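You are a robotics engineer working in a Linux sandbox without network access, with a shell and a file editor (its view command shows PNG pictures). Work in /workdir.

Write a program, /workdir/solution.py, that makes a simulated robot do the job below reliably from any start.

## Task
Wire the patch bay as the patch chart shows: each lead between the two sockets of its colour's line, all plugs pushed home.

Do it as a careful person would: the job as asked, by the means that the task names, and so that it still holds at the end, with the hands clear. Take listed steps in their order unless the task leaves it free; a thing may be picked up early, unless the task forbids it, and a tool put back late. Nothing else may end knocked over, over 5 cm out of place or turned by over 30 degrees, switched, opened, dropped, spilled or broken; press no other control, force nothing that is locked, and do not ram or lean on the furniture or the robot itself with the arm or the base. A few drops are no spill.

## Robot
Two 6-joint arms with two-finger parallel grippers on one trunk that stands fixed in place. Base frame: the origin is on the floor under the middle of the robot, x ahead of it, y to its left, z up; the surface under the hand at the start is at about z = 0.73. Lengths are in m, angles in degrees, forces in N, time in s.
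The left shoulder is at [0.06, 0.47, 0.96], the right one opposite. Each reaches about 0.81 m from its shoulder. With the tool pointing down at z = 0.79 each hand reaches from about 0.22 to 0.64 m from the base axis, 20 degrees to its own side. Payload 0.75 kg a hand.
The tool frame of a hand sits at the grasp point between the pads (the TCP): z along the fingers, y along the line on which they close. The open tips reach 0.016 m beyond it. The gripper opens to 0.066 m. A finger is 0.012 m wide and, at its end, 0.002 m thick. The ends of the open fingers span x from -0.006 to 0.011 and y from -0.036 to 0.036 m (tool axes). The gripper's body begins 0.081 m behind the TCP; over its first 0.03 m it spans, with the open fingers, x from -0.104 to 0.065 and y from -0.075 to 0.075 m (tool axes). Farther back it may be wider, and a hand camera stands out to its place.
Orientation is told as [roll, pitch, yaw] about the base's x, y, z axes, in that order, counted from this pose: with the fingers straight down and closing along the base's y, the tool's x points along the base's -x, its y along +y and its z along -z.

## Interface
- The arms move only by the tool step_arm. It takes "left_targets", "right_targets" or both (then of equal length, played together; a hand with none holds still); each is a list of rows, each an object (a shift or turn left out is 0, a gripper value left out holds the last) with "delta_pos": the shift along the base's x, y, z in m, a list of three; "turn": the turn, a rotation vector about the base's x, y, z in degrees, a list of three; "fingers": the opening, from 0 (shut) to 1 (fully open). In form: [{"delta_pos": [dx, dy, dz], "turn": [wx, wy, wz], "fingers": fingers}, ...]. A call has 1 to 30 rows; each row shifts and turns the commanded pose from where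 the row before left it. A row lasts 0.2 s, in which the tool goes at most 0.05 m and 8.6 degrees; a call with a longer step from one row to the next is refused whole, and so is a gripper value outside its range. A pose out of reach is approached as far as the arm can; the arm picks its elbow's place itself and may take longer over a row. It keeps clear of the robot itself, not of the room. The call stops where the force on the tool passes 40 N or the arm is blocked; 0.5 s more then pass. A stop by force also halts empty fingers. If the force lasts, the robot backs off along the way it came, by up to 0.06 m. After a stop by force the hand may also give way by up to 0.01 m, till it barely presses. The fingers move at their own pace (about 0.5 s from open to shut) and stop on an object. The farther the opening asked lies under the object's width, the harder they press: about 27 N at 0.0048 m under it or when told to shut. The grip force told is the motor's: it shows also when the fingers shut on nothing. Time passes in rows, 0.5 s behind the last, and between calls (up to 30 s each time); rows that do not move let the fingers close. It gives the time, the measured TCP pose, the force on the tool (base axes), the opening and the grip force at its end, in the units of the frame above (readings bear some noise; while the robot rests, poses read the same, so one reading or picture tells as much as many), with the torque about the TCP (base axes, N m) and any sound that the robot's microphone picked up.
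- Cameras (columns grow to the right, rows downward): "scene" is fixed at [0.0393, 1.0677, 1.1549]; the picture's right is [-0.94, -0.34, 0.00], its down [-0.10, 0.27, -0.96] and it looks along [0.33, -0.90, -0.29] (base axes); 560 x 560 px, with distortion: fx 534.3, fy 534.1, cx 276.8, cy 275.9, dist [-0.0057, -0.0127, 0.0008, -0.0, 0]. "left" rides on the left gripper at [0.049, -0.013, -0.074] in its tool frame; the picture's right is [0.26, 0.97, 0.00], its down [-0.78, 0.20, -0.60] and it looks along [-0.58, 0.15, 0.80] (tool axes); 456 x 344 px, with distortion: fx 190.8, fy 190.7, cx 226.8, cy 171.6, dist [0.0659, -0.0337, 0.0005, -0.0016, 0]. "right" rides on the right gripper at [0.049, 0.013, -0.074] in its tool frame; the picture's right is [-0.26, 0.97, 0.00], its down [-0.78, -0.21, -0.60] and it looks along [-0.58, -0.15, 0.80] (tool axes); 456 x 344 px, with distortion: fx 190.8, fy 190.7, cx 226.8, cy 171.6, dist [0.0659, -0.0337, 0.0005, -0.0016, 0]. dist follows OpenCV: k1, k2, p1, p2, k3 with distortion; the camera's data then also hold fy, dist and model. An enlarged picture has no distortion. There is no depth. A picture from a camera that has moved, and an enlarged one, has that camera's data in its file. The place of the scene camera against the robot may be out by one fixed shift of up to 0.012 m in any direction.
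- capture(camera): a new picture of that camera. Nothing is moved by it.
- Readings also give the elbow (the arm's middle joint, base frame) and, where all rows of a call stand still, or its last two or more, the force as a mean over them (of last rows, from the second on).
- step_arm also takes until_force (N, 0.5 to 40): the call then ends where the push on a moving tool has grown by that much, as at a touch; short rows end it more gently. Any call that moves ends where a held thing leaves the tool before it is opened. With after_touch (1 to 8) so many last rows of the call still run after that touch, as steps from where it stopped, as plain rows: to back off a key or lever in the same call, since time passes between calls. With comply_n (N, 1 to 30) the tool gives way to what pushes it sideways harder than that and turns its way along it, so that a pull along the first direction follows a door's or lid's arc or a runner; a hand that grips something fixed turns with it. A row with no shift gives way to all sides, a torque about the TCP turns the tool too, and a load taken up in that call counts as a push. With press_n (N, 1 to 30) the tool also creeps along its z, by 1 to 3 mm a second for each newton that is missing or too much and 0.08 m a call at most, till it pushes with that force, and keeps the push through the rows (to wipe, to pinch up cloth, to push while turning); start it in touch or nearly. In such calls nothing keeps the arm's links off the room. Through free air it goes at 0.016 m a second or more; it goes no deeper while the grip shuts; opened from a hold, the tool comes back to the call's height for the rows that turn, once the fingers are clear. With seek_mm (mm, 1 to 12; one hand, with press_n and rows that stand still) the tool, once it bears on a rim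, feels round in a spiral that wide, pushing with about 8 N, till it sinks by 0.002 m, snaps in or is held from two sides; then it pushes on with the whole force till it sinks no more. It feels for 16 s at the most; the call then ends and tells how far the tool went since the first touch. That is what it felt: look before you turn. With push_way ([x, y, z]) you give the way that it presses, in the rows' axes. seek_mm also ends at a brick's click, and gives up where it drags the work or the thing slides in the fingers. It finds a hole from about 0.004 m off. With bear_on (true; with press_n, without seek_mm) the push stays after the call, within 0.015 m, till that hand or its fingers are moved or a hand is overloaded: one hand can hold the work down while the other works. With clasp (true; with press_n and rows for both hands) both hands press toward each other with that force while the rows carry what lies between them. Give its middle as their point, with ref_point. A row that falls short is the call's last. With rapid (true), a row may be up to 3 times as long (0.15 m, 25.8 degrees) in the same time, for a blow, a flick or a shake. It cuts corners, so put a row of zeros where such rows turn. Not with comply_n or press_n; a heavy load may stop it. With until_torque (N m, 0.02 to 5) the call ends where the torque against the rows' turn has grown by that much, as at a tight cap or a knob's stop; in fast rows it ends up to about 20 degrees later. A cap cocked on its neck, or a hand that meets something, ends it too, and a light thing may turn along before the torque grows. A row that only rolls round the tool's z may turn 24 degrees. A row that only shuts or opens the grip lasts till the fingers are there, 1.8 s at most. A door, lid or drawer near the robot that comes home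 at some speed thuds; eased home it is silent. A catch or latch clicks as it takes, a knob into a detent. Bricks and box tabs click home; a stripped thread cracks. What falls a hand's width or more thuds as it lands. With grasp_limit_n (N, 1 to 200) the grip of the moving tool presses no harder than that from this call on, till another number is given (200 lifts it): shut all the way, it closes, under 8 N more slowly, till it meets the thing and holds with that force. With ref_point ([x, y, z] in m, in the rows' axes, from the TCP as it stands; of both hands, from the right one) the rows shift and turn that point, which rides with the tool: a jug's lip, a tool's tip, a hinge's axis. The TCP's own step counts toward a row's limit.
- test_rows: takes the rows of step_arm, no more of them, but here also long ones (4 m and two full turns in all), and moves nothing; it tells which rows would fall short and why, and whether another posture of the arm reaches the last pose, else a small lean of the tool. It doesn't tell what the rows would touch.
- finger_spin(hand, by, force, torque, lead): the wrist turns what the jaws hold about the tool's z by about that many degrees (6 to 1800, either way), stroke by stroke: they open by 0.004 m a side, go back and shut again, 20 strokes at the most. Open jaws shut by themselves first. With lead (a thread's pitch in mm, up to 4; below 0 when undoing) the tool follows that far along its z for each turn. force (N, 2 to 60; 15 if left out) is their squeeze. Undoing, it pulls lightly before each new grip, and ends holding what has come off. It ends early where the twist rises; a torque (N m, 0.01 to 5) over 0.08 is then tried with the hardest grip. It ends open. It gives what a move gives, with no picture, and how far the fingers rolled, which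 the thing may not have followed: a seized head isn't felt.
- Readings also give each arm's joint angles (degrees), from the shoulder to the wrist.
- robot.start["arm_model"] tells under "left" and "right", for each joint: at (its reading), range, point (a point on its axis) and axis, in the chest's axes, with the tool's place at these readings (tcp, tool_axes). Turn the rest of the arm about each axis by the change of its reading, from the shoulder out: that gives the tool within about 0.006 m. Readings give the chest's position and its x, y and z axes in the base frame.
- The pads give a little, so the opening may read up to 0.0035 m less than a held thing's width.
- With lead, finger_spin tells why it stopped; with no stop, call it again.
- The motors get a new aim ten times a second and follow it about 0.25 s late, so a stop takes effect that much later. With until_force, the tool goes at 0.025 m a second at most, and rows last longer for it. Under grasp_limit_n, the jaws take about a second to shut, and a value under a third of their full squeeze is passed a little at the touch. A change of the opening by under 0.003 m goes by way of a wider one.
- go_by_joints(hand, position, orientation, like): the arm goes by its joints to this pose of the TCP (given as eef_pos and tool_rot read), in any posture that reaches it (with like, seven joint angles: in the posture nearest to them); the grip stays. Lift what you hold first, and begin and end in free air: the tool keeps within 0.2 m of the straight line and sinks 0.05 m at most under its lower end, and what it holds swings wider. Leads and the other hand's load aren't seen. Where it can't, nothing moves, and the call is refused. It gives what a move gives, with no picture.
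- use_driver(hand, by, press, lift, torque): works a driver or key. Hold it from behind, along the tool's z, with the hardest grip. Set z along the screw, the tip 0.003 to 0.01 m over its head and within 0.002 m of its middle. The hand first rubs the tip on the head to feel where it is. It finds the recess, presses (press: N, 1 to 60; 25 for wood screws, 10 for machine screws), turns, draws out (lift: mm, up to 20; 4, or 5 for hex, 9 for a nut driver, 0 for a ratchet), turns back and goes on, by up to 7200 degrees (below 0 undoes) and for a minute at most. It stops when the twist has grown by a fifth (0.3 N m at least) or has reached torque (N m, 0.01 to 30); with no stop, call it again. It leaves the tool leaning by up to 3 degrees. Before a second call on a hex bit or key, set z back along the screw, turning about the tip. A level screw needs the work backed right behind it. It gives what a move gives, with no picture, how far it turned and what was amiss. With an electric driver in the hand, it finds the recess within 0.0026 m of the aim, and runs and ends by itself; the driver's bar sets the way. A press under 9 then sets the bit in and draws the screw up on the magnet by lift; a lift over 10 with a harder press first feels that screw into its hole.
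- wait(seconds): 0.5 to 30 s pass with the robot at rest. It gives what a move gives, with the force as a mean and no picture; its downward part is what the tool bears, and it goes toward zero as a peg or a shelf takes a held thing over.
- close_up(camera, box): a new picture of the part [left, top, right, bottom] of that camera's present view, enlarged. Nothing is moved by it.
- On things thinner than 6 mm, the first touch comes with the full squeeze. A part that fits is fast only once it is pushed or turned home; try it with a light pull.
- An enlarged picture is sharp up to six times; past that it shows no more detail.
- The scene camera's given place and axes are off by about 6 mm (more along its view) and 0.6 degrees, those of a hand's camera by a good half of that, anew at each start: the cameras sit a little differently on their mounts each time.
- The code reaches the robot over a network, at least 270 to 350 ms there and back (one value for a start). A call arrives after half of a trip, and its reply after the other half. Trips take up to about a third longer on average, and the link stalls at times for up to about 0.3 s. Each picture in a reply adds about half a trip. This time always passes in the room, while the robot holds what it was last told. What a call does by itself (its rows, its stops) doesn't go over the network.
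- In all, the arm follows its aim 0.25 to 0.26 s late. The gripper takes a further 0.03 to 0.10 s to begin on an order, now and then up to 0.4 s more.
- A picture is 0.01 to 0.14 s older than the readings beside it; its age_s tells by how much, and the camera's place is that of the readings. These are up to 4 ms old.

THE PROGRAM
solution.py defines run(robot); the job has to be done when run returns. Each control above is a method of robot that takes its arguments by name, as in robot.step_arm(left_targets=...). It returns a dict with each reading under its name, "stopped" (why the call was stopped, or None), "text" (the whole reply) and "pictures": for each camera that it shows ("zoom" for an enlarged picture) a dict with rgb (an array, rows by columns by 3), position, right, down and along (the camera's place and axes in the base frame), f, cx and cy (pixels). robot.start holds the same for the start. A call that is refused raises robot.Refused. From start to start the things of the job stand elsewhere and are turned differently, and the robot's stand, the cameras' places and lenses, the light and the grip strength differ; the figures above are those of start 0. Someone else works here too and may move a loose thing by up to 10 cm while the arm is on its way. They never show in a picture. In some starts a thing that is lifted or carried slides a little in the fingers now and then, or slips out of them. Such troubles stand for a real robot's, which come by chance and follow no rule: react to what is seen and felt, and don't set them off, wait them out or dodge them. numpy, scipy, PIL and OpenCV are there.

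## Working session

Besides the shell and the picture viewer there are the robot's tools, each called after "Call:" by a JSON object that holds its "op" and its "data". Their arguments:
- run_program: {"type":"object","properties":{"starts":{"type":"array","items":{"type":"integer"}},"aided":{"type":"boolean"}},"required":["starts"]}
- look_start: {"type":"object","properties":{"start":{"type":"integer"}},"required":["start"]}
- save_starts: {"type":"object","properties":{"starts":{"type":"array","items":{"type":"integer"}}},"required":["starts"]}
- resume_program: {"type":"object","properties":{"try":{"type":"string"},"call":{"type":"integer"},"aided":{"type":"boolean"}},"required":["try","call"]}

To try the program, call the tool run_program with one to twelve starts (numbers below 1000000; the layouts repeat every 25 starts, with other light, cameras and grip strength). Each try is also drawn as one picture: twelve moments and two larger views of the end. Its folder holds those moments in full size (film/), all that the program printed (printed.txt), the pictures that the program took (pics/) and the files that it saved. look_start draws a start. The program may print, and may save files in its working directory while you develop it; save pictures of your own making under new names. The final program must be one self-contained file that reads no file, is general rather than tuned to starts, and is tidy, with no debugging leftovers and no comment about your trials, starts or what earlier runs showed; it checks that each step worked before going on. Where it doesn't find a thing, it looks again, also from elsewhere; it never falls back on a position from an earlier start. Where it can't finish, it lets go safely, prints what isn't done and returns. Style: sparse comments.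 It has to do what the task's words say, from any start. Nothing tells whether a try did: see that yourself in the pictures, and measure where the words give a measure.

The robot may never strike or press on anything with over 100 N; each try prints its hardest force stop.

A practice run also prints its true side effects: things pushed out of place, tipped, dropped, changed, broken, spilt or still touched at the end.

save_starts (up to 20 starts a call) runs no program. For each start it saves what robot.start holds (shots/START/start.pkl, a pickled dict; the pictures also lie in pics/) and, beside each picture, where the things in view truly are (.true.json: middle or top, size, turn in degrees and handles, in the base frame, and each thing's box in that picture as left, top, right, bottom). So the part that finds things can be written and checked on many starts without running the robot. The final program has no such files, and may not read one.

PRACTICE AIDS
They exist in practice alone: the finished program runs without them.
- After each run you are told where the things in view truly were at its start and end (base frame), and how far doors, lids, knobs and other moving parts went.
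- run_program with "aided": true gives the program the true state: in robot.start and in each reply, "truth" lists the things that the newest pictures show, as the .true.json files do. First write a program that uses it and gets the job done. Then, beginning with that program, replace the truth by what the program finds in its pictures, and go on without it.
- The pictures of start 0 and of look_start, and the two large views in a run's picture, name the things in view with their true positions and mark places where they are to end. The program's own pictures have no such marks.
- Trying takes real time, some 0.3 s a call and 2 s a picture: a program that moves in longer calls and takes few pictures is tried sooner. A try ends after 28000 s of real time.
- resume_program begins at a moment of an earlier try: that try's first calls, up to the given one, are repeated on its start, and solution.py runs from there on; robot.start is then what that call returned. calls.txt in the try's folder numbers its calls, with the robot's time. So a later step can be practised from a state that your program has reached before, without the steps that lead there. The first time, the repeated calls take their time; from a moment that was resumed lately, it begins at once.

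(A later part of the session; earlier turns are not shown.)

```bash
cd /workdir && cat src/e_room.py src/f_chart.py src/g_table.py src/h_insert.py
```

```text
# ---------------------------------------------------------------- free space

FINGERTIP = np.array([0.003, 0, 0.016])


def hand_balls(opening):
    """Balls (x, y, z, radius in the tool frame) that stand for the hand and wrist."""
    w = opening / 2
    pairs = [(0.003, w + 0.002, 0.008, 0.006), (0.002, w + 0.005, -0.01, 0.010), (0, w + 0.011, -0.035, 0.016),
             (0, w + 0.016, -0.06, 0.022), (0, 0.055, -0.1, 0.028), (0, 0.02, -0.1, 0.028)]
    singles = [(0.052, 0, -0.075, 0.024), (-0.08, 0, -0.125, 0.032), (-0.04, 0, -0.14, 0.025),
               (0, 0, -0.145, 0.036), (0, 0, -0.2, 0.042)]
    return np.array(singles + [(x, s * y, z, r) for x, y, z, r in pairs for s in (1, -1)])


def box_gap(points, low, high):
    out = np.maximum(np.subtract(low, points), points - high)
    return np.linalg.norm(np.maximum(out, 0), axis=-1) + np.minimum(out.max(-1), 0)


def rod_gap(points, a, b):
    t = np.clip((points - a) @ (b - a) / ((b - a) @ (b - a)), 0, 1)
    return np.linalg.norm(points - a - t[..., None] * (b - a), axis=-1)


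class Room:
    """What the hands must keep clear of, apart from the table top."""

    def __init__(self, rig, bay):
        self.rig, self.bay = rig, bay
        self.chart = None
        self.filled = {}

    def gap(self, points, plugs=True):
        """Distances to the bay, its plugs, the chart, the wall with what hangs on it, the shelf and the stand."""
        x, y = self.bay.place[:2]
        gaps = [box_gap(apply(inv(self.bay.pose), points), [-0.004, -0.15, -1], [0.15, 0.15, 0.057]),
                box_gap(points, [x + 0.095, -1, 0.92], [2, y - 0.07, 2]),
                box_gap(points, [x + 0.095, -1, 1.04], [2, 1, 2]),
                box_gap(points, [-1, -1, 0.775], [0.172, 1, 0.835]),
                box_gap(points, [x - 0.065, -2, 0], [2, y - 0.595, 2]),
                x + 0.21 - points[..., 0]]
        gaps += [rod_gap(points, arm.shoulder, arm.shoulder - 0.1 * Z) - 0.09 for arm in self.rig.arms]
        if plugs:
            gaps.append(self.plug_gap(points))
        if self.chart is not None:
            gaps.append(box_gap(apply(inv(self.chart), points), [0, -0.215, -0.3], [0.3, 0.215, 0.11]))
        return np.min(gaps, axis=0)

    def plug_gap(self, points):
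        local = apply(inv(self.bay.pose), points)
        gaps = [rod_gap(local, SOCKETS[k], SOCKETS[k] - 0.045 * X) - RADIUS for k in self.filled]
        return np.min([np.ones(local.shape[:-1]), *gaps], axis=0)

    def hazard(self, outlines):
        """The cost of laying things down with these outlines, near the table's edges or an obstacle."""
        x, y, _ = np.moveaxis(outlines - self.bay.place[:3], -1, 0)
        off = (x < -0.222) | (np.abs(y) > 0.565) | (self.gap(outlines, plugs=False) < 0.015)
        return 1000.0 * off.any(1) + 15 * ramp(x.min(1), -0.195, -0.222)

    def work_area(self, points, border=0):
        """Whether points lie where the plugged leads need the table."""
        x, y, _ = np.moveaxis(points - self.bay.place[:3], -1, 0)
        return (x < border - 0.01) & (np.abs(y) < 0.275 + border)

    def clearance(self, T, opening, plugs=True):
        balls = hand_balls(opening)
        return (self.gap(apply(T, balls[:, :3]), plugs) - balls[:, 3]).min()

    def allows(self, arm, T, opening, clearance=0.008, margin=1):
        return arm.margin(T) > margin and self.clearance(T, opening) > clearance

    def route(self, arm, q, goal, opening, held=None):
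        """Poses that lead from these joint readings to the goal through free air."""
        start, balls = arm.true(q), hand_balls(opening)
        if held is not None:
            balls = np.r_[balls, np.c_[held.at(np.array([TAIL, SHOULDER, TIP])), [0.005] * 3]]

        def room(T):
            points = apply(T, balls[:, :3])
            return (np.minimum(self.gap(points), points[:, 2] - TABLE - 0.02) - balls[:, 3]).min()

        def drawn_back(T, height, back):
            x, y, z = T[:3, 3]
            return pose(T[:3, :3], [max(min(x, self.bay.place[0] - back), min(x, 0.29)), y, max(z, height)])

        wanted, best = min(0.02, room(start) - 0.003, room(goal) - 0.003), (-1, None)
        detours = [(0.8, -1), (0.8, 0), (0.8, 0.11), (0.84, 0.11), (0.84, 0.16), (0.88, 0.13), (0.93, 0.13)]
        ways = [[]] + [[drawn_back(T, *detour) for T in ends]
                       for detour in detours for ends in ([goal], [start], [start, goal])]
        for way in ways:
            if all(arm.margin(T) > 0 for T in way):
                least = min(room(arm.true(q)) for q in arm.plan(q, way + [goal], 0.025, 12))
                if least >= wanted:
                    return way + [goal]
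                best = max(best, (least, way), key=lambda b: b[0])
        log('tight route', round(wanted, 3), round(best[0], 3))
        if best[0] < min(wanted, 0.005) - 0.005:
            raise Trouble(f"the {arm.side} hand finds no free way")
        return best[1] + [goal]


# ---------------------------------------------------------------- the chart

DOTS = SOCKETS * [1, 0.048 / 0.033, 0.057 / 0.040]


def read_chart(view):
    """The chart's pose and, for each colour, its lower and upper socket; None if it does not show well."""
    for grid in find_grids(view):
        rays = view.rays(grid)
        _, turn, shift = cv2.solvePnP(DOTS, rays[:, :2] / rays[:, 2:], np.eye(3), None, flags=cv2.SOLVEPNP_SQPNP)
        board = view.pose @ pose(rot(turn), shift[:, 0])
        warp = cv2.findHomography(DOTS[:, 1:], rays[:, :2] / rays[:, 2:])[0]

        def colours(points):
            flat = np.c_[points[:, 1:], np.ones(len(points))] @ warp.T
            return sample(view.rgb.astype(np.float32) + 3, pixels(view.lens, flat * np.sign(flat[:, 2:])))

        fits = {}
        for lower, upper in itertools.product(range(8), range(8, 16)):
            line = np.linspace(DOTS[lower], DOTS[upper], 41)[7:-7]
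            aside = 0.005 * unit(np.cross(X, line[-1] - line[0]))
            ink, paper = colours(line), np.maximum(colours(line + aside), colours(line - aside))
            tint = np.log(ink[:, ::2] / ink[:, 1:2]) - np.median(np.log(paper[:, ::2] / paper[:, 1:2]), 0)
            strong = np.linalg.norm(tint, axis=1) > 0.25
            nearest = np.argmax(tint @ unit(np.array(list(TINTS.values())) + 1e-9)[:-1].T, 1)
            for k, name in enumerate(TINTS):
                fits[name, lower, upper] = np.mean(strong & (nearest == k))
            outline = np.maximum(*(np.min([colours(line + s * t * aside).mean(1) for t in (0.3, 0.45, 0.6)], 0)
                                   for s in (1, -1)))
            fits["white", lower, upper] = np.mean(~strong & (ink.mean(1) > 1.06 * outline))
        lines = {}
        for name in TINTS:
            (second, _), (first, ends) = sorted((fit, key[1:]) for key, fit in fits.items() if key[0] == name)[-2:]
            if first > 0.55 and first > second + 0.15:
                lines[name] = ends
        if len(set(itertools.chain(*lines.values()))) == 2 * len(TINTS):
            return board, lines
    return None


# ---------------------------------------------------------------- the table top

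LENGTH, STRIDE, CORD = 0.27, 0.005, 0.0022
# A cable is set in a U. Its hand is 1 if it leads to the left of the plug it was traced from, else -1.
Cable = collections.namedtuple("Cable", "colour path hand score")


def mirrored(half):
    return np.r_[half, np.multiply(half, [1, -1])]


# A lead at rest, measured from the middle of its bend: along it and across it.
SPAN = 0.145
U_CABLE = mirrored([(0, 0.008), (0.008, 0.022), (0.02, 0.033), (0.04, 0.037), (0.06, 0.034), (0.08, 0.029),
                    (0.1, 0.024)])
U_PLUGS = mirrored(lattice(np.arange(0.115, 0.2, 0.01), np.arange(0.004, 0.045, 0.005)))


def laid_out(shape, origins, axes):
    return origins[:, None] + shape[:, :1] * axes[:, None] + shape[:, 1:] * np.cross(Z, axes)[:, None]


def mate_of(plug, hand, spread):
    """Where a lead's other plug lies when the U is spread open by this angle."""
    back, aside = (np.interp(spread, (0, 25, 50, 70, 90), v)
                   for v in ((0, 0.055, 0.095, 0.122, 0.155), (0.043, 0.098, 0.127, 0.14, 0.15)))
    yaw = heading(plug.axis)
    centre = plug.centre - back * level(yaw) + hand * aside * level(yaw + 90)
    return Plug(plug.colour, np.r_[centre[:2], TABLE + RADIUS], level(yaw + hand * spread), 1)


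class Table:
    """What lies on the table, as some views show it, each within its region."""

    def __init__(self, room, views):
        self.room, self.views = room, views
        self.plugs, self.trace = functools.cache(self.plugs), functools.cache(self.trace)

    def plugs(self, colour):
        found = [find_plugs(view, colour, region, functools.partial(self.in_sight, view)) for view, region in self.views]
        return distinct(sum(found, []), 0.02)

    def in_sight(self, view, point):
        ray = np.linspace(point, view.pose[:3, 3], 100)
        return self.room.gap(ray, plugs=False).min() > 0 and self.room.plug_gap(ray).min() > 0.005

    def shade(self, points, *names):
        """How surely some view shows one of these shades at each point."""
        seen = 0
        for view, _ in self.views:
            px = view.project(points)
            seen = np.maximum(seen, view.inside(px) * sum(sample(view.shades[name], px) for name in names))
        return seen

    def clutter(self, points, *ignoring):
        """The share of these points that is not seen to be bare table."""
        return 1 - np.minimum(1.5 * self.shade(points, "wood", *ignoring), 1).mean(-1)

    def trace(self, plug):
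        """Follows the cable from a plug to its other end."""
        turns, start = np.array([0, 4, -4, 10, -10, 18, -18, 30, -30]), plug.at(TAIL)
        paths, yaws, scores = start[None, None], np.array([heading(-plug.axis)]), np.zeros(1)
        for run in np.arange(STRIDE, LENGTH + 0.001, STRIDE):
            yaws = np.add.outer(yaws, turns).ravel()
            ends = np.repeat(paths[:, -1], len(turns), 0) + STRIDE * level(yaws)
            ends[:, 2] = np.interp(run, (0.02, 0.12), (start[2], TABLE + CORD))
            own = self.shade(ends, plug.colour)
            scores = np.add.outer(scores, -0.5 * (turns / 30) ** 2).ravel() + own
            scores -= 0.6 * (1 - own) * self.shade(ends, "wood")
            order = np.argsort(-scores)
            cells = np.c_[ends[:, :2] / 0.0015, yaws / 10].round()[order]
            best = order[np.sort(np.unique(cells, axis=0, return_index=True)[1])[:250]]
            paths = np.concatenate([paths[best // len(turns)], ends[best, None]], 1)
            yaws, scores = yaws[best], scores[best]
        return Cable(plug.colour, paths[0], 1 if yaws[0] < heading(-plug.axis) else -1, scores[0] / len(paths[0]))

    def cord(self, colour, point, yaw):
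        """The nearest straight bit of this cable: its middle and heading, or None."""
        aside, turn = lattice(np.arange(-0.014, 0.0141, 0.0005), np.arange(-30, 31, 5)).T
        centres, axes = point + aside[:, None] * level(yaw + 90), level(yaw + turn)
        on, off = (self.shade(laid_out(lattice(np.linspace(-0.006, 0.006, 7), across), centres, axes), colour).mean(1)
                   for across in ((-0.0015, 0, 0.0015), (-0.0045, 0.0045)))
        scores = on - off - 10 * np.abs(aside)
        best = scores.argmax()
        log('cord', round(aside[best] * 1000, 1), turn[best], round(scores[best], 2))
        return (centres[best], yaw + turn[best]) if scores[best] > 0.45 else None

    def berths(self, colour, centres, axes):
        """The cost of laying plugs of this colour here: each needs bare table round it."""
        points = laid_out(lattice(np.arange(-0.03, 0.05, 0.005), np.arange(-0.024, 0.025, 0.004)), centres, axes)
        return 150 * self.clutter(points, colour) + self.room.hazard(points[:, ::11])

    def beds(self, colour, place):
        """Costs, bends and headings for laying a lead down whole, "aside" or in the "middle"."""
        x, y, yaws = lattice(np.arange(-0.2, 0.15, 0.01), np.arange(-0.55, 0.56, 0.02), np.arange(-180, 180, 15)).T
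        bends, axes = np.c_[x, y, 0 * x] + [*self.room.bay.place[:2], TABLE + CORD], level(yaws)
        outline = laid_out(np.r_[U_CABLE[::3], mirrored([(SPAN + TIP, 0.025)])], bends, axes)
        costs = self.room.hazard(outline)
        if place == "aside":
            costs += 1000 * self.room.work_area(outline, 0.02).any(1)
            # Lanes side by side leave room for further leads.
            costs += 200 * np.abs((x + 0.0425) % 0.085 - 0.0425) + 80 * np.abs(axes[:, 0])
            costs += 15 * (axes[:, 1] * y > 0) + 60 * np.maximum(x, 0) + 20 * np.abs(np.abs(y) - 0.5)
        else:
            costs += 1000 * (np.abs(bends[:, 1] + SPAN * axes[:, 1]) > 0.16)
        bends, yaws, axes, costs = (v[costs < 1000] for v in (bends, yaws, axes, costs))
        costs += sum(weight * self.clutter(laid_out(shape, bends, axes), colour)
                     for weight, shape in ((200, U_PLUGS), (40, U_CABLE)))
        return list(zip(costs, bends, yaws))


# ---------------------------------------------------------------- gripping and plugging in

GAPE, RELEASE, PINCH, HOME = 0.028, 0.022, 0.018, 0.0295


def finger_corners(opening):
    return FINGERTIP + lattice((-0.006, 0.006), (-opening / 2, opening / 2), [0])


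def grasp_pose(plug, pitch, roll, along=-0.003, opening=2 * RADIUS):
    """The tool's pose for gripping a plug, with the lowest corner of the fingertips level with its underside."""
    R = aimed(heading(plug.axis), pitch + np.arcsin(plug.axis[2]) / DEG, roll)
    depth = RADIUS - 0.0008 + ((finger_corners(opening) - FINGERTIP) @ R[2]).min()
    return pose(R, plug.at(along) - R @ FINGERTIP - R[:, 2] * depth / R[2, 2])


def pinch_pose(point, yaw, pitch):
    """The tool's pose that has its fingertips at this point."""
    R = aimed(yaw, pitch)
    return pose(R, point - R @ FINGERTIP + 0.004 * abs(R[2, 0]) * Z)


def raised(T, height):
    """The tool's pose drawn up in the plane of its fingers."""
    return shifted(T, height * unit(Z - T[2, 1] * T[:3, 1]))


def pitch_of(held):
    return np.arctan2(held.axis[2], -held.axis[0]) / DEG


def carrying(held, centre, yaw, roll=0, tilt=0):
    """The tool's pose that has the held plug's middle here, and its pin raised by about this tilt."""
    R = aimed(yaw, np.clip(pitch_of(held), -15, 35) + tilt, roll)
    return pose(R, centre - R @ held.centre)


def setting_down(held, plug, roll):
    """The tool's pose that lays the held plug on the table where this one is."""
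    T = carrying(held, plug.centre, heading(plug.axis), roll)
    under = apply(T, held.at(np.array([TAIL, -SHOULDER, SHOULDER, TIP])))[:, 2] - [0.003, RADIUS, RADIUS, 0.003]
    return shifted(T, (TABLE + 0.001 - min(*under, *apply(T, finger_corners(RELEASE))[:, 2])) * Z)


def insertion_pose(held, mouth, roll, tip):
    """The tool's pose that has the held plug's tip at this place in the frame of a socket's mouth."""
    across = unit(np.cross(np.cross(held.axis, Y), held.axis))
    in_tool = pose(np.c_[held.axis, across, np.cross(held.axis, across)], held.at(TIP))
    return mouth @ pose(rot(X * roll * DEG), tip) @ inv(in_tool)


def firm(held):
    """Whether the pads hold enough of the plug's body to push it home."""
    along = (FINGERTIP[0] - held.centre[0]) / held.axis[0]
    return -0.013 < along < 0.007 and held.at(along)[2] < 0.0155 and 8 < pitch_of(held) < 45


class Insertion:
    """Brings a held plug into a socket. Lengths here are in millimetres, in the frame of the socket's mouth."""

    NUDGES = [(0, 0), (0, 0), (0, 0.8), (0, -0.8), (1.2, 0), (-1.2, 0), (0, 1.5), (0, -1.5)]

    def __init__(self, arm, bay, held, socket, roll):
        self.arm, self.bay, self.held, self.socket, self.roll = arm, bay, held, socket, roll
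        self.mouth, self.snapped, self.jammed = bay.mouth(socket), False, False

    def pose(self, *tip):
        return insertion_pose(self.held, self.mouth, self.roll, np.array(tip) / 1000)

    def joints(self, *tip):
        q = self.arm.solve(self.pose(*tip))
        if q is None:
            raise Trouble("the socket is out of reach")
        return q

    @property
    def tip(self):
        return 1000 * apply(inv(self.mouth) @ self.arm.tool, self.held.at(TIP))

    def through(self, tips):
        self.arm.steer(self.arm.aims([self.arm.q] + [self.joints(*tip) for tip in tips]))

    def sight(self, hole=True):
        """Measures anew how the plug sits in the fingers and where the hole is."""
        arm = self.arm
        note('standoff', colour=self.held.colour, held=vars(self.held), sock=self.socket)
        plug = apply(arm.tool, self.held.at(np.array([-0.03, 0.05])))
        view = arm.rig.look(arm, np.r_[plug, apply(self.mouth, [0.008 * Z])])
        held = find_held(view, self.held)
        log('held', round(held.score, 2), held.centre * 1000, round(pitch_of(held), 1), arm.opening)
        if arm.opening < 0.008 or held.score < 0.5:
            raise Trouble("the plug is no longer in the fingers")
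        self.held = held
        if not firm(held):
            raise Trouble("the plug has slid in the fingers")
        mouth = self.bay.find_hole(view, self.socket) if hole else self.mouth
        if mouth is not None:
            self.mouth = mouth
        return mouth is not None

    def enter(self, y, z):
        """Feels the tip into the hole."""
        self.arm.move(self.pose(-4, y, z), step=0.005)
        log('near', self.tip)
        if abs(self.tip[1] - y) > 2 or abs(self.tip[2] - z) > 1:
            self.arm.move(self.pose(-2.5, y, z), step=0.005)
            log('near', self.tip)
        wobble = [(2.5 + k / 10, y + 2 * np.sin(k * np.pi / 2.5), z + 0.9 * np.sin(k * np.pi / 7.5)) for k in range(16)]
        self.through([(x, y, z) for x in (-1.5, -0.5, 0.5, 1.5)] + wobble)
        log('poke', self.tip)
        trim = np.array([0.0, y, z])
        for _ in range(2):
            if self.tip[0] > 2.5:
                break
            trim[1:] += [y, z] - self.tip[1:]
            self.through([trim / 2 + 2.5 * X, trim + 2.5 * X, trim + 3 * X, trim + 4 * X])
            log('again', self.tip)
        if self.tip[0] > 1.5:
            self.through([(x, 0, 0) for x in (5.5, 7, 8)])
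            log('confirm', self.tip)
        return self.tip[0] > 5

    def push(self):
        """Pushes along the socket, harder only as needed, till the plug snaps home."""
        arm, sounds = self.arm, self.arm.rig.sounds
        force, trim, heard = 0, np.zeros(6), len(sounds)
        for _ in range(16):
            depth = self.tip[0]
            goal, here = self.joints(min(depth + 5, 33), 0, 0), self.joints(depth, 0, 0)
            aim = goal + arm.PLAY * np.sign(goal - here) + arm.give(self.held.centre, force * self.mouth[:3, 0]) + trim
            stopped = arm.steer(np.linspace(arm.aim, aim, 5)[1:])["stopped"]
            log('push', force, self.tip)
            if stopped or "snap" in sounds[heard:] or force >= 20 or self.tip[0] > 33:
                break
            trim += 0.6 * (self.joints(self.tip[0], 0, 0) - arm.q)
            force += 4 * (self.tip[0] - depth < 2.5)
        arm.steer(np.linspace(arm.aim, self.joints(self.tip[0], 0, 0), 5)[1:])
        log('unloaded', self.tip)
        self.snapped = "snap" in sounds[heard:] and self.tip[0] > 24

    def finish(self):
        for _ in range(2):
            self.push()
            if self.snapped:
                return
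            self.sight(hole=False)
            if self.tip[0] > 27.5:
                return
        self.jammed = self.tip[0] < 21
        raise Trouble("the plug does not go home")

    def resume(self):
        self.sight(hole=False)
        self.finish()

    def withdraw(self):
        self.through([(x, 0, 0) for x in np.arange(self.tip[0], -22, -4)])
        self.arm.move(self.pose(-30, 0, 35), step=0.012)

    def run(self):
        misses = 0
        for y, z in self.NUDGES:
            self.arm.move(self.pose(-14, -1.5 * self.arm.sign, 0), step=0.008)
            if not self.sight():
                misses += 1
                if misses > 1:
                    raise Trouble("the socket was not seen")
            elif self.enter(y, z):
                return self.finish()
        raise Trouble("the plug did not find the socket")
```

```bash
cd /workdir && cat src/i_job.py
```

```text
# ---------------------------------------------------------------- the hands

# Tilts of a held plug, and how far behind and below its middle the free end of its lead then hangs.
HANGS = [(0, 0.078, 0.31), (25, 0.058, 0.33), (45, 0.042, 0.342)]
# The way of a hand that lays a lead down by its bend: distances from the bend's place, and heights.
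LAYING = [(0.17, 0.27), (0.17, 0.22), (0.15, 0.175), (0.09, 0.14), (0.04, 0.085), (0.01, 0.03), (0, 0.006)]
Grip = collections.namedtuple("Grip", "cost arm plug pitch roll direct")
Pinch = collections.namedtuple("Pinch", "cost arm run point tangent flip pitch")


def sighting(arm, R, target, distance):
    """The tool's pose, turned as R, that has the target in the free part of its camera's view."""
    return pose(R, target - R @ apply(arm.eye(), distance * np.array([0, -0.42, 0.91])))


def nominal_hold(colour, pitch=22):
    plug = Plug(colour, np.zeros(3), X, 1)
    return plug.moved(inv(grasp_pose(plug, pitch, 0)))


def flanks(centre, axis, along, across):
    """Points on both sides of a plug or cable."""
    return laid_out(mirrored(lattice(np.arange(*along, 0.001), np.arange(*across, 0.001))), centre[None], axis[None])[0]


def footprints(plug, along, gape):
    """Points of the table that the fingers sweep as they close on a plug."""
    return flanks(plug.centre - 0.003 * Z, plug.axis, (along - 0.006, along + 0.0091), (0.009, gape / 2 + 0.0045))


class Hands:
    """Looking, gripping, carrying and plugging in."""

    def __init__(self, robot):
        self.rig = Rig(robot)
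        self.arms = self.rig.arms
        self.bay = Bay(self.rig)
        self.room = Room(self.rig, self.bay)
        self.table, self.home = None, set()

    def can(self, arm, T, opening=RELEASE, clearance=0.015, margin=3):
        return arm.sign * T[1, 3] > -0.12 and self.room.allows(arm, T, opening, clearance, margin)

    def travel(self, arm, *goals, fingers=None, step=0.035):
        other = self.arms[arm.sign > 0]
        if any(arm.sign * (T[1, 3] - other.tool[1, 3]) < 0.28 for T in goals):
            self.rest(other, 0.42 * other.sign)
        way, q = [], arm.q
        for goal in goals:
            way += self.room.route(arm, q, goal, max(arm.opening, fingers or 0), arm.held)
            q = arm.solve(goal)
        if arm.move(*way, fingers=fingers, step=step)["stopped"]:
            raise Trouble(f"the {arm.side} hand was stopped on its way")

    def rest(self, arm, y=None):
        """Brings a hand to its lookout over the table."""
        x, middle = self.bay.place[:2]
        T = pose(aimed(-15 * arm.sign), [x - 0.16, y or middle + 0.3 * arm.sign, 1.1])
        if np.linalg.norm(arm.tool[:3, 3] - T[:3, 3]) > 0.03:
            self.travel(arm, T, step=0.045)
        if arm.opening < 0.06:
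            arm.grip(OPEN)

    def withdraw(self):
        for arm in sorted(self.arms, key=lambda arm: arm.sign * (arm.tool[1, 3] - self.bay.place[1])):
            self.rest(arm)

    def find_bay(self, arm):
        for yaw, pitch, y in ((0, 48, 0.05), (-12, 44, 0.05), (12, 50, 0.05), (0, 54, 0.0), (0, 40, 0.1),
                              (-20, 50, 0.15), (20, 45, 0.0)):
            arm.move(pose(aimed(yaw * arm.sign, pitch), [0.3, y * arm.sign, 0.92]), fingers=OPEN)
            note('find')
            if self.bay.recognise(self.rig.look(arm)):
                return
        raise Trouble("the patch bay was not found")

    def calibrate(self, arm):
        """Looks at the sockets in many postures, to learn how the arm's readings err."""
        s = arm.sign
        for yaw, pitch, roll, distance, y in ((0, 50, 0, 0.19, 0.03), (20, 45, 0, 0.18, 0.08), (0, 45, 22, 0.18, 0.09),
                                              (0, 68, 0, 0.18, 0.05), (0, 45, -25, 0.18, 0.03),
                                              (-35, 50, 0, 0.2, 0.0), (-55, 35, 0, 0.22, 0.03),
                                              (-20, 25, 0, 0.19, 0.05), (0, 22, -15, 0.19, 0.03)):
            T = sighting(arm, aimed(yaw * s, pitch, roll * s), apply(self.bay.pose, [0, y * s, 0]), distance)
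            if self.room.allows(arm, T, OPEN, 0.02, 0):
                self.travel(arm, T)
                note('cal')
                self.bay.learn(self.rig.look(arm, apply(self.bay.pose, [[0, y * s + d, 0] for d in (-0.09, 0.09)])))

    def study_chart(self, arm):
        for yaw, pitch, y in ((0, 66, 0.38), (0, 58, 0.38), (12, 66, 0.38), (-12, 62, 0.4), (0, 74, 0.34)):
            self.travel(arm, pose(aimed(yaw, pitch), [0.33, self.bay.place[1] + y, 0.98]))
            note('chart')
            whole = self.rig.look(arm)
            for grid in find_grids(whole):
                corners = whole.pose[:3, 3] + whole.rays(grid) @ whole.pose[:3, :3].T
                found = read_chart(self.rig.look(arm, corners, 16))
                if found:
                    self.room.chart, lines = found
                    return lines
        raise Trouble("the patch chart could not be read")

    def get_bearings(self):
        """Finds the bay and reads the chart."""
        left, right = self.arms
        for arm in self.arms:
            arm.move(pose(aimed(0, 20), [0.3, 0.36 * arm.sign, 0.97]))
        self.find_bay(right)
        self.calibrate(right)
        self.rest(right, -0.42)
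        self.find_bay(left)
        self.calibrate(left)
        return self.study_chart(left)

    def overlook(self):
        self.withdraw()
        views = []
        for arm, ys in itertools.product(self.arms, ((-0.06, 0.29), (0.21, 0.58))):
            region = lattice((-0.26, 0.17), np.multiply(ys, arm.sign), [0]) + [*self.bay.place[:2], TABLE]
            note('over', place=self.bay.place, filled=dict(self.room.filled))
            views.append((self.rig.look(arm, region, 0), region))
        self.table = Table(self.room, views)

    def search(self, near=None):
        """Adds views of the table from nearer and from other sides, one by one."""
        looks = [(arm, aimed(yaw * arm.sign, pitch), np.r_[self.bay.place[:2] + [x, y * arm.sign], TABLE])
                 for arm in self.arms for yaw, pitch, x, y in (
                     (-15, 0, -0.12, 0.1), (-15, -10, -0.2, 0.1), (-70, 20, -0.12, 0.15), (-15, 25, -0.02, 0.15),
                     (-15, 15, 0.06, 0.28), (-15, 0, -0.12, 0.3), (-15, -10, -0.2, 0.35), (-15, 0, -0.1, 0.48))]
        if near is not None:
            looks = sorted(looks, key=lambda look: np.linalg.norm(look[2] - near))[:4]
        for arm, R, target in looks:
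            T = sighting(arm, R, target, 0.28)
            if self.can(arm, T, OPEN, 0.02, 1):
                self.travel(arm, T)
                region = target + lattice((-0.12, 0.12), (-0.17, 0.17), [0])
                note('search')
                self.table = Table(self.room, self.table.views + [(self.rig.look(arm, region), region)])
                yield

    def way_in(self, arm, held, socket):
        """The cost and the roll of the best way for this hand to push the held plug home, or None."""
        ways, mouth = [], self.bay.mouth(socket)
        for roll in (0, -10, 10, -20, 20):
            T = insertion_pose(held, mouth, roll, HOME * X)
            margin = arm.margin(T)
            if margin > 4 and self.room.clearance(T, RELEASE, plugs=False) > 0.001:
                ways.append((abs(roll) + 15 - min(margin, 15), roll))
                if margin > 15:
                    break
        return min(ways, default=None)

    def handy(self, plug, arms):
        """Whether one of these hands can grip the plug well, even if it lies a little askew."""
        askew = [Plug(plug.colour, plug.centre, rot(turn * DEG * Z) @ plug.axis, 1) for turn in (15, -15)]
        return any(all(any(self.can(arm, grasp_pose(p, 22, roll), GAPE, 0.015, 6) for roll in (0, -10, 10))
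                       for p in askew) for arm in arms)

    def pinches(self, cable, runs, best):
        """Ways to pinch a cable at these distances from its plug, the best first."""
        found = []
        for run in runs:
            bit = cable.path[round(run / STRIDE) - 2:][:5]
            point, tangent = bit[2], heading(bit[4] - bit[0])
            cost = (60 * self.table.clutter(flanks(point, level(tangent), (-0.008, 0.009), (0.006, 0.014)))
                    + 40 * (1 - self.table.shade(bit, cable.colour).mean()) + 400 * abs(run - best))
            for arm, flip, pitch in itertools.product(self.arms, (0, 180), (0, 15, -15, 30)):
                G = pinch_pose(point, tangent + flip, pitch)
                if point[0] > self.bay.place[0] - 0.228 and all(self.can(arm, T, PINCH, 0.008) for T in (G, raised(G, 0.04))):
                    found.append(Pinch(cost + 0.3 * abs(pitch), arm, run, point, tangent, flip, pitch))
        return sorted(found, key=lambda pinch: pinch.cost)

    def pinch_up(self, colour, pinch, deeper):
        arm, yaw = pinch.arm, pinch.tangent + pinch.flip
        self.travel(arm, raised(pinch_pose(pinch.point, yaw, pinch.pitch), 0.04), fingers=PINCH)
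        note('cord', colour=colour, point=pinch.point, yaw=yaw)
        view = self.rig.look(arm, pinch.point + lattice((-0.03, 0.03), (-0.03, 0.03), [0]))
        found = Table(self.room, [(view, None)]).cord(colour, pinch.point, yaw)
        if found is None:
            raise Trouble(f"the {colour} cable is not where it was")
        G = pinch_pose(np.r_[found[0][:2], TABLE - 0.002 - deeper], found[1], pinch.pitch)
        arm.move(raised(G, 0.02), G, step=0.01)
        log('pinch down', (arm.tool - G)[:3, 3] * 1000 @ G[:3, :3], arm.read('force'))
        self.shut(arm)
        log('pinched', (arm.tool - G)[2, 3] * 1000, arm.opening)
        arm.move(raised(G, 0.02), step=0.01)
        log('pinch up', arm.opening)
        note('pinched', colour=colour), self.rig.look(arm, apply(arm.tool, FINGERTIP + lattice((-0.03, 0.03), (-0.03, 0.03), [0])))
        if not 0.0008 < arm.opening < 0.0055:
            raise Trouble(f"the fingers did not close well on the {colour} cable")

    def shut(self, arm):
        if arm.grip(0)["stopped"]:
            arm.move(raised(arm.tool, 0.002))
            arm.grip(0)

    def let_go(self, arm):
        arm.held = None
        arm.grip(RELEASE)
        arm.move(raised(arm.tool, 0.03), step=0.015)

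    def approach(self, grip):
        """Looks at the plug from beside and from above; gives it as it lies, and the table round it."""
        arm, plug, views = grip.arm, grip.plug, []
        for offsets in (((0.07, 0.035), (0.07, -0.035), (0.04, 0.035), (0.04, -0.035)), ((0.045, 0),)):
            G = grasp_pose(plug, grip.pitch, grip.roll)
            poses = [shifted(raised(G, height), aside * G[:3, 1]) for height, aside in offsets]
            T = next((T for T in poses if self.room.allows(arm, T, GAPE, 0.012)), raised(G, 0.03))
            self.travel(arm, T, fingers=GAPE)
            note('hover', colour=plug.colour, plug=vars(plug))
            views.append(self.rig.look(arm, plug.at(np.array([-0.055, 0.065])), 25))
            near = Table(self.room, [(views[-1], plug.centre + [[-0.045], [0.045]])])
            seen = min(near.plugs(plug.colour), key=lambda p: np.linalg.norm(p.centre - plug.centre), default=None)
            if seen is None or np.linalg.norm(seen.centre - plug.centre) > 0.025:
                raise Trouble(f"the {plug.colour} plug is not where it was")
            log('hover', (seen.centre - plug.centre) * 1000, round(heading(seen.axis) - heading(plug.axis), 1), round(seen.score, 2))
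            plug = seen
        propped = triangulate(views, plug)
        log('triangulated', (propped.centre - plug.centre) * 1000, round(np.arcsin(propped.axis[2]) / DEG, 1), round(propped.score, 2))
        return propped if propped.centre[2] > plug.centre[2] + 0.008 else plug, near

    def pick(self, grip):
        arm, pitch, roll = grip.arm, grip.pitch, grip.roll
        plug, near = self.approach(grip)
        cost, along, gape = min((near.clutter(footprints(plug, along, gape)) + 4 * abs(along + 0.003) - 4 * gape, along, gape)
                                for along in (-0.003, -0.007, 0.001) for gape in (GAPE, RELEASE))
        covered = near.clutter(flanks(plug.centre, plug.axis, (0.018, TIP), (0.006, 0.008))) > 0.1
        G = grasp_pose(plug, pitch, roll, along)
        log('finger room', round(cost, 2), along, gape, 'covered' * int(covered))
        if not self.room.allows(arm, G, gape, 0.001, 0):
            raise Trouble(f"the {plug.colour} plug cannot be gripped that way")
        arm.move(raised(G, 0.02), grasp_pose(plug, pitch, roll, along, gape), step=0.01, fingers=gape)
        if roll or arm.tool[2, 3] > G[2, 3] + 0.001:
            arm.move(G, fingers=0.018)
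        log('down', (arm.tool - G)[:3, 3] * 1000 @ G[:3, :3], (arm.tool - G)[2, 3] * 1000)
        self.shut(arm)
        log('shut', (arm.tool - G)[2, 3] * 1000, arm.opening)
        if not 0.008 < arm.opening < 0.0145:
            note('badgrip', colour=plug.colour), self.rig.look(arm, plug.at(np.array([-0.04, 0.05])), 25)
            raise Trouble(f"the fingers did not close well on the {plug.colour} plug")
        arm.held = guess = plug.moved(inv(arm.tool))
        guess.centre[1], guess.axis = 0, unit(guess.axis * [1, 0, 1])
        # A pin that lies under a cable is drawn out backwards.
        way = [shifted(raised(G, up), -back * plug.axis) for up, back in ((0.007, 0), (0.008, 0.03), (0.03, 0.035))]
        if not covered or not all(self.room.allows(arm, T, RELEASE, 0.002, 0) for T in way):
            way = [raised(G, 0.03)]
        arm.move(*way, step=0.012)
        note('lifted', colour=plug.colour, held=vars(guess))
        held = find_held(self.rig.look(arm, apply(arm.tool, guess.at(np.array([-0.035, 0.055]))), 10), guess)
        log('lifted', round(held.score, 2), held.centre * 1000, round(pitch_of(held), 1), arm.opening, firm(held))
        if arm.opening < 0.008 or held.score < 0.5:
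            arm.move(G, step=0.015)
            arm.held = None
            raise Trouble(f"the {plug.colour} plug is not in the fingers")
        arm.held = held

    def carry(self, arm, goal):
        """Lifts the held plug over the other cables and brings it to the goal."""
        height = max(goal[2, 3] + 0.01, TABLE + min(0.11, 0.04 + np.linalg.norm((goal - arm.tool)[:2, 3])))
        way = [shifted(T, (height - T[2, 3]) * Z) for T in (arm.tool, goal)]
        self.travel(arm, *[T for T in way if self.can(arm, T)], goal, step=0.025)

    def over_middle(self, T):
        """This pose, shifted to where a lead that hangs from the hand is clear of the bay and the table's edge."""
        x = T[0, 3] - self.bay.place[0]
        return shifted(T, (np.clip(x, -0.15, -0.08) - x) * X)

    def check(self, arm, colour, socket, snapped):
        """Looks at a socket from above and notes whether a plug is in it and home; gives the depth of its tip."""
        panel = apply(self.bay.mouth(socket), lattice([0], (-0.14, 0.14), (-0.02, 0.02)))
        note('panel', colour=colour, sock=socket)
        empty = socket in self.bay.follow(self.rig.look(arm, panel), 0.002 if snapped else 0.006)
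        mouth = self.bay.mouth(socket)
        note('after', colour=colour, sock=socket, place=self.bay.place)
        plug = find_seated(self.rig.look(arm, apply(mouth, [-0.06 * X, 0.02 * Z]), 20), colour, mouth)
        self.room.filled[socket] = colour
        self.home.discard(socket)
        if plug is None and empty:
            del self.room.filled[socket]
            raise Trouble(f"the {colour} plug is not in its socket")
        depth = plug.at(TIP)[0] if plug else HOME - 0.005 * (not snapped)
        if depth > HOME - 0.0025:
            self.home.add(socket)
        return depth

    def drive(self, insertion, action):
        """Runs an insertion and lets go of the plug, or else draws it out again."""
        arm = insertion.arm
        try:
            action()
        except Trouble:
            log('drive', _tb.format_exc(limit=-1))
            arm.held = insertion.held
            if insertion.jammed or insertion.tip[0] < 10 or arm.opening < 0.004:
                self.room.filled.pop(insertion.socket, None)
                insertion.withdraw()
                raise
        self.let_go(arm)
        arm.move(shifted(raised(arm.tool, 0.03), -0.035 * self.bay.pose[:3, 0]), step=0.02, fingers=OPEN)

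    def secure(self, arm, colour, socket, roll, snapped):
        """Checks that a plug is home; grips it again and pushes if it is not."""
        for attempt in range(3):
            depth = self.check(arm, colour, socket, snapped)
            if socket in self.home:
                return
            if attempt < 2:
                insertion = Insertion(arm, self.bay, nominal_hold(colour), socket, roll)
                T = insertion.pose(1000 * depth, 0, 0)
                self.travel(arm, raised(T, 0.04), fingers=RELEASE)
                arm.move(T, step=0.008)
                self.shut(arm)
                self.drive(insertion, insertion.resume)
                snapped = insertion.snapped
        raise Trouble(f"the {colour} plug is not home")
```

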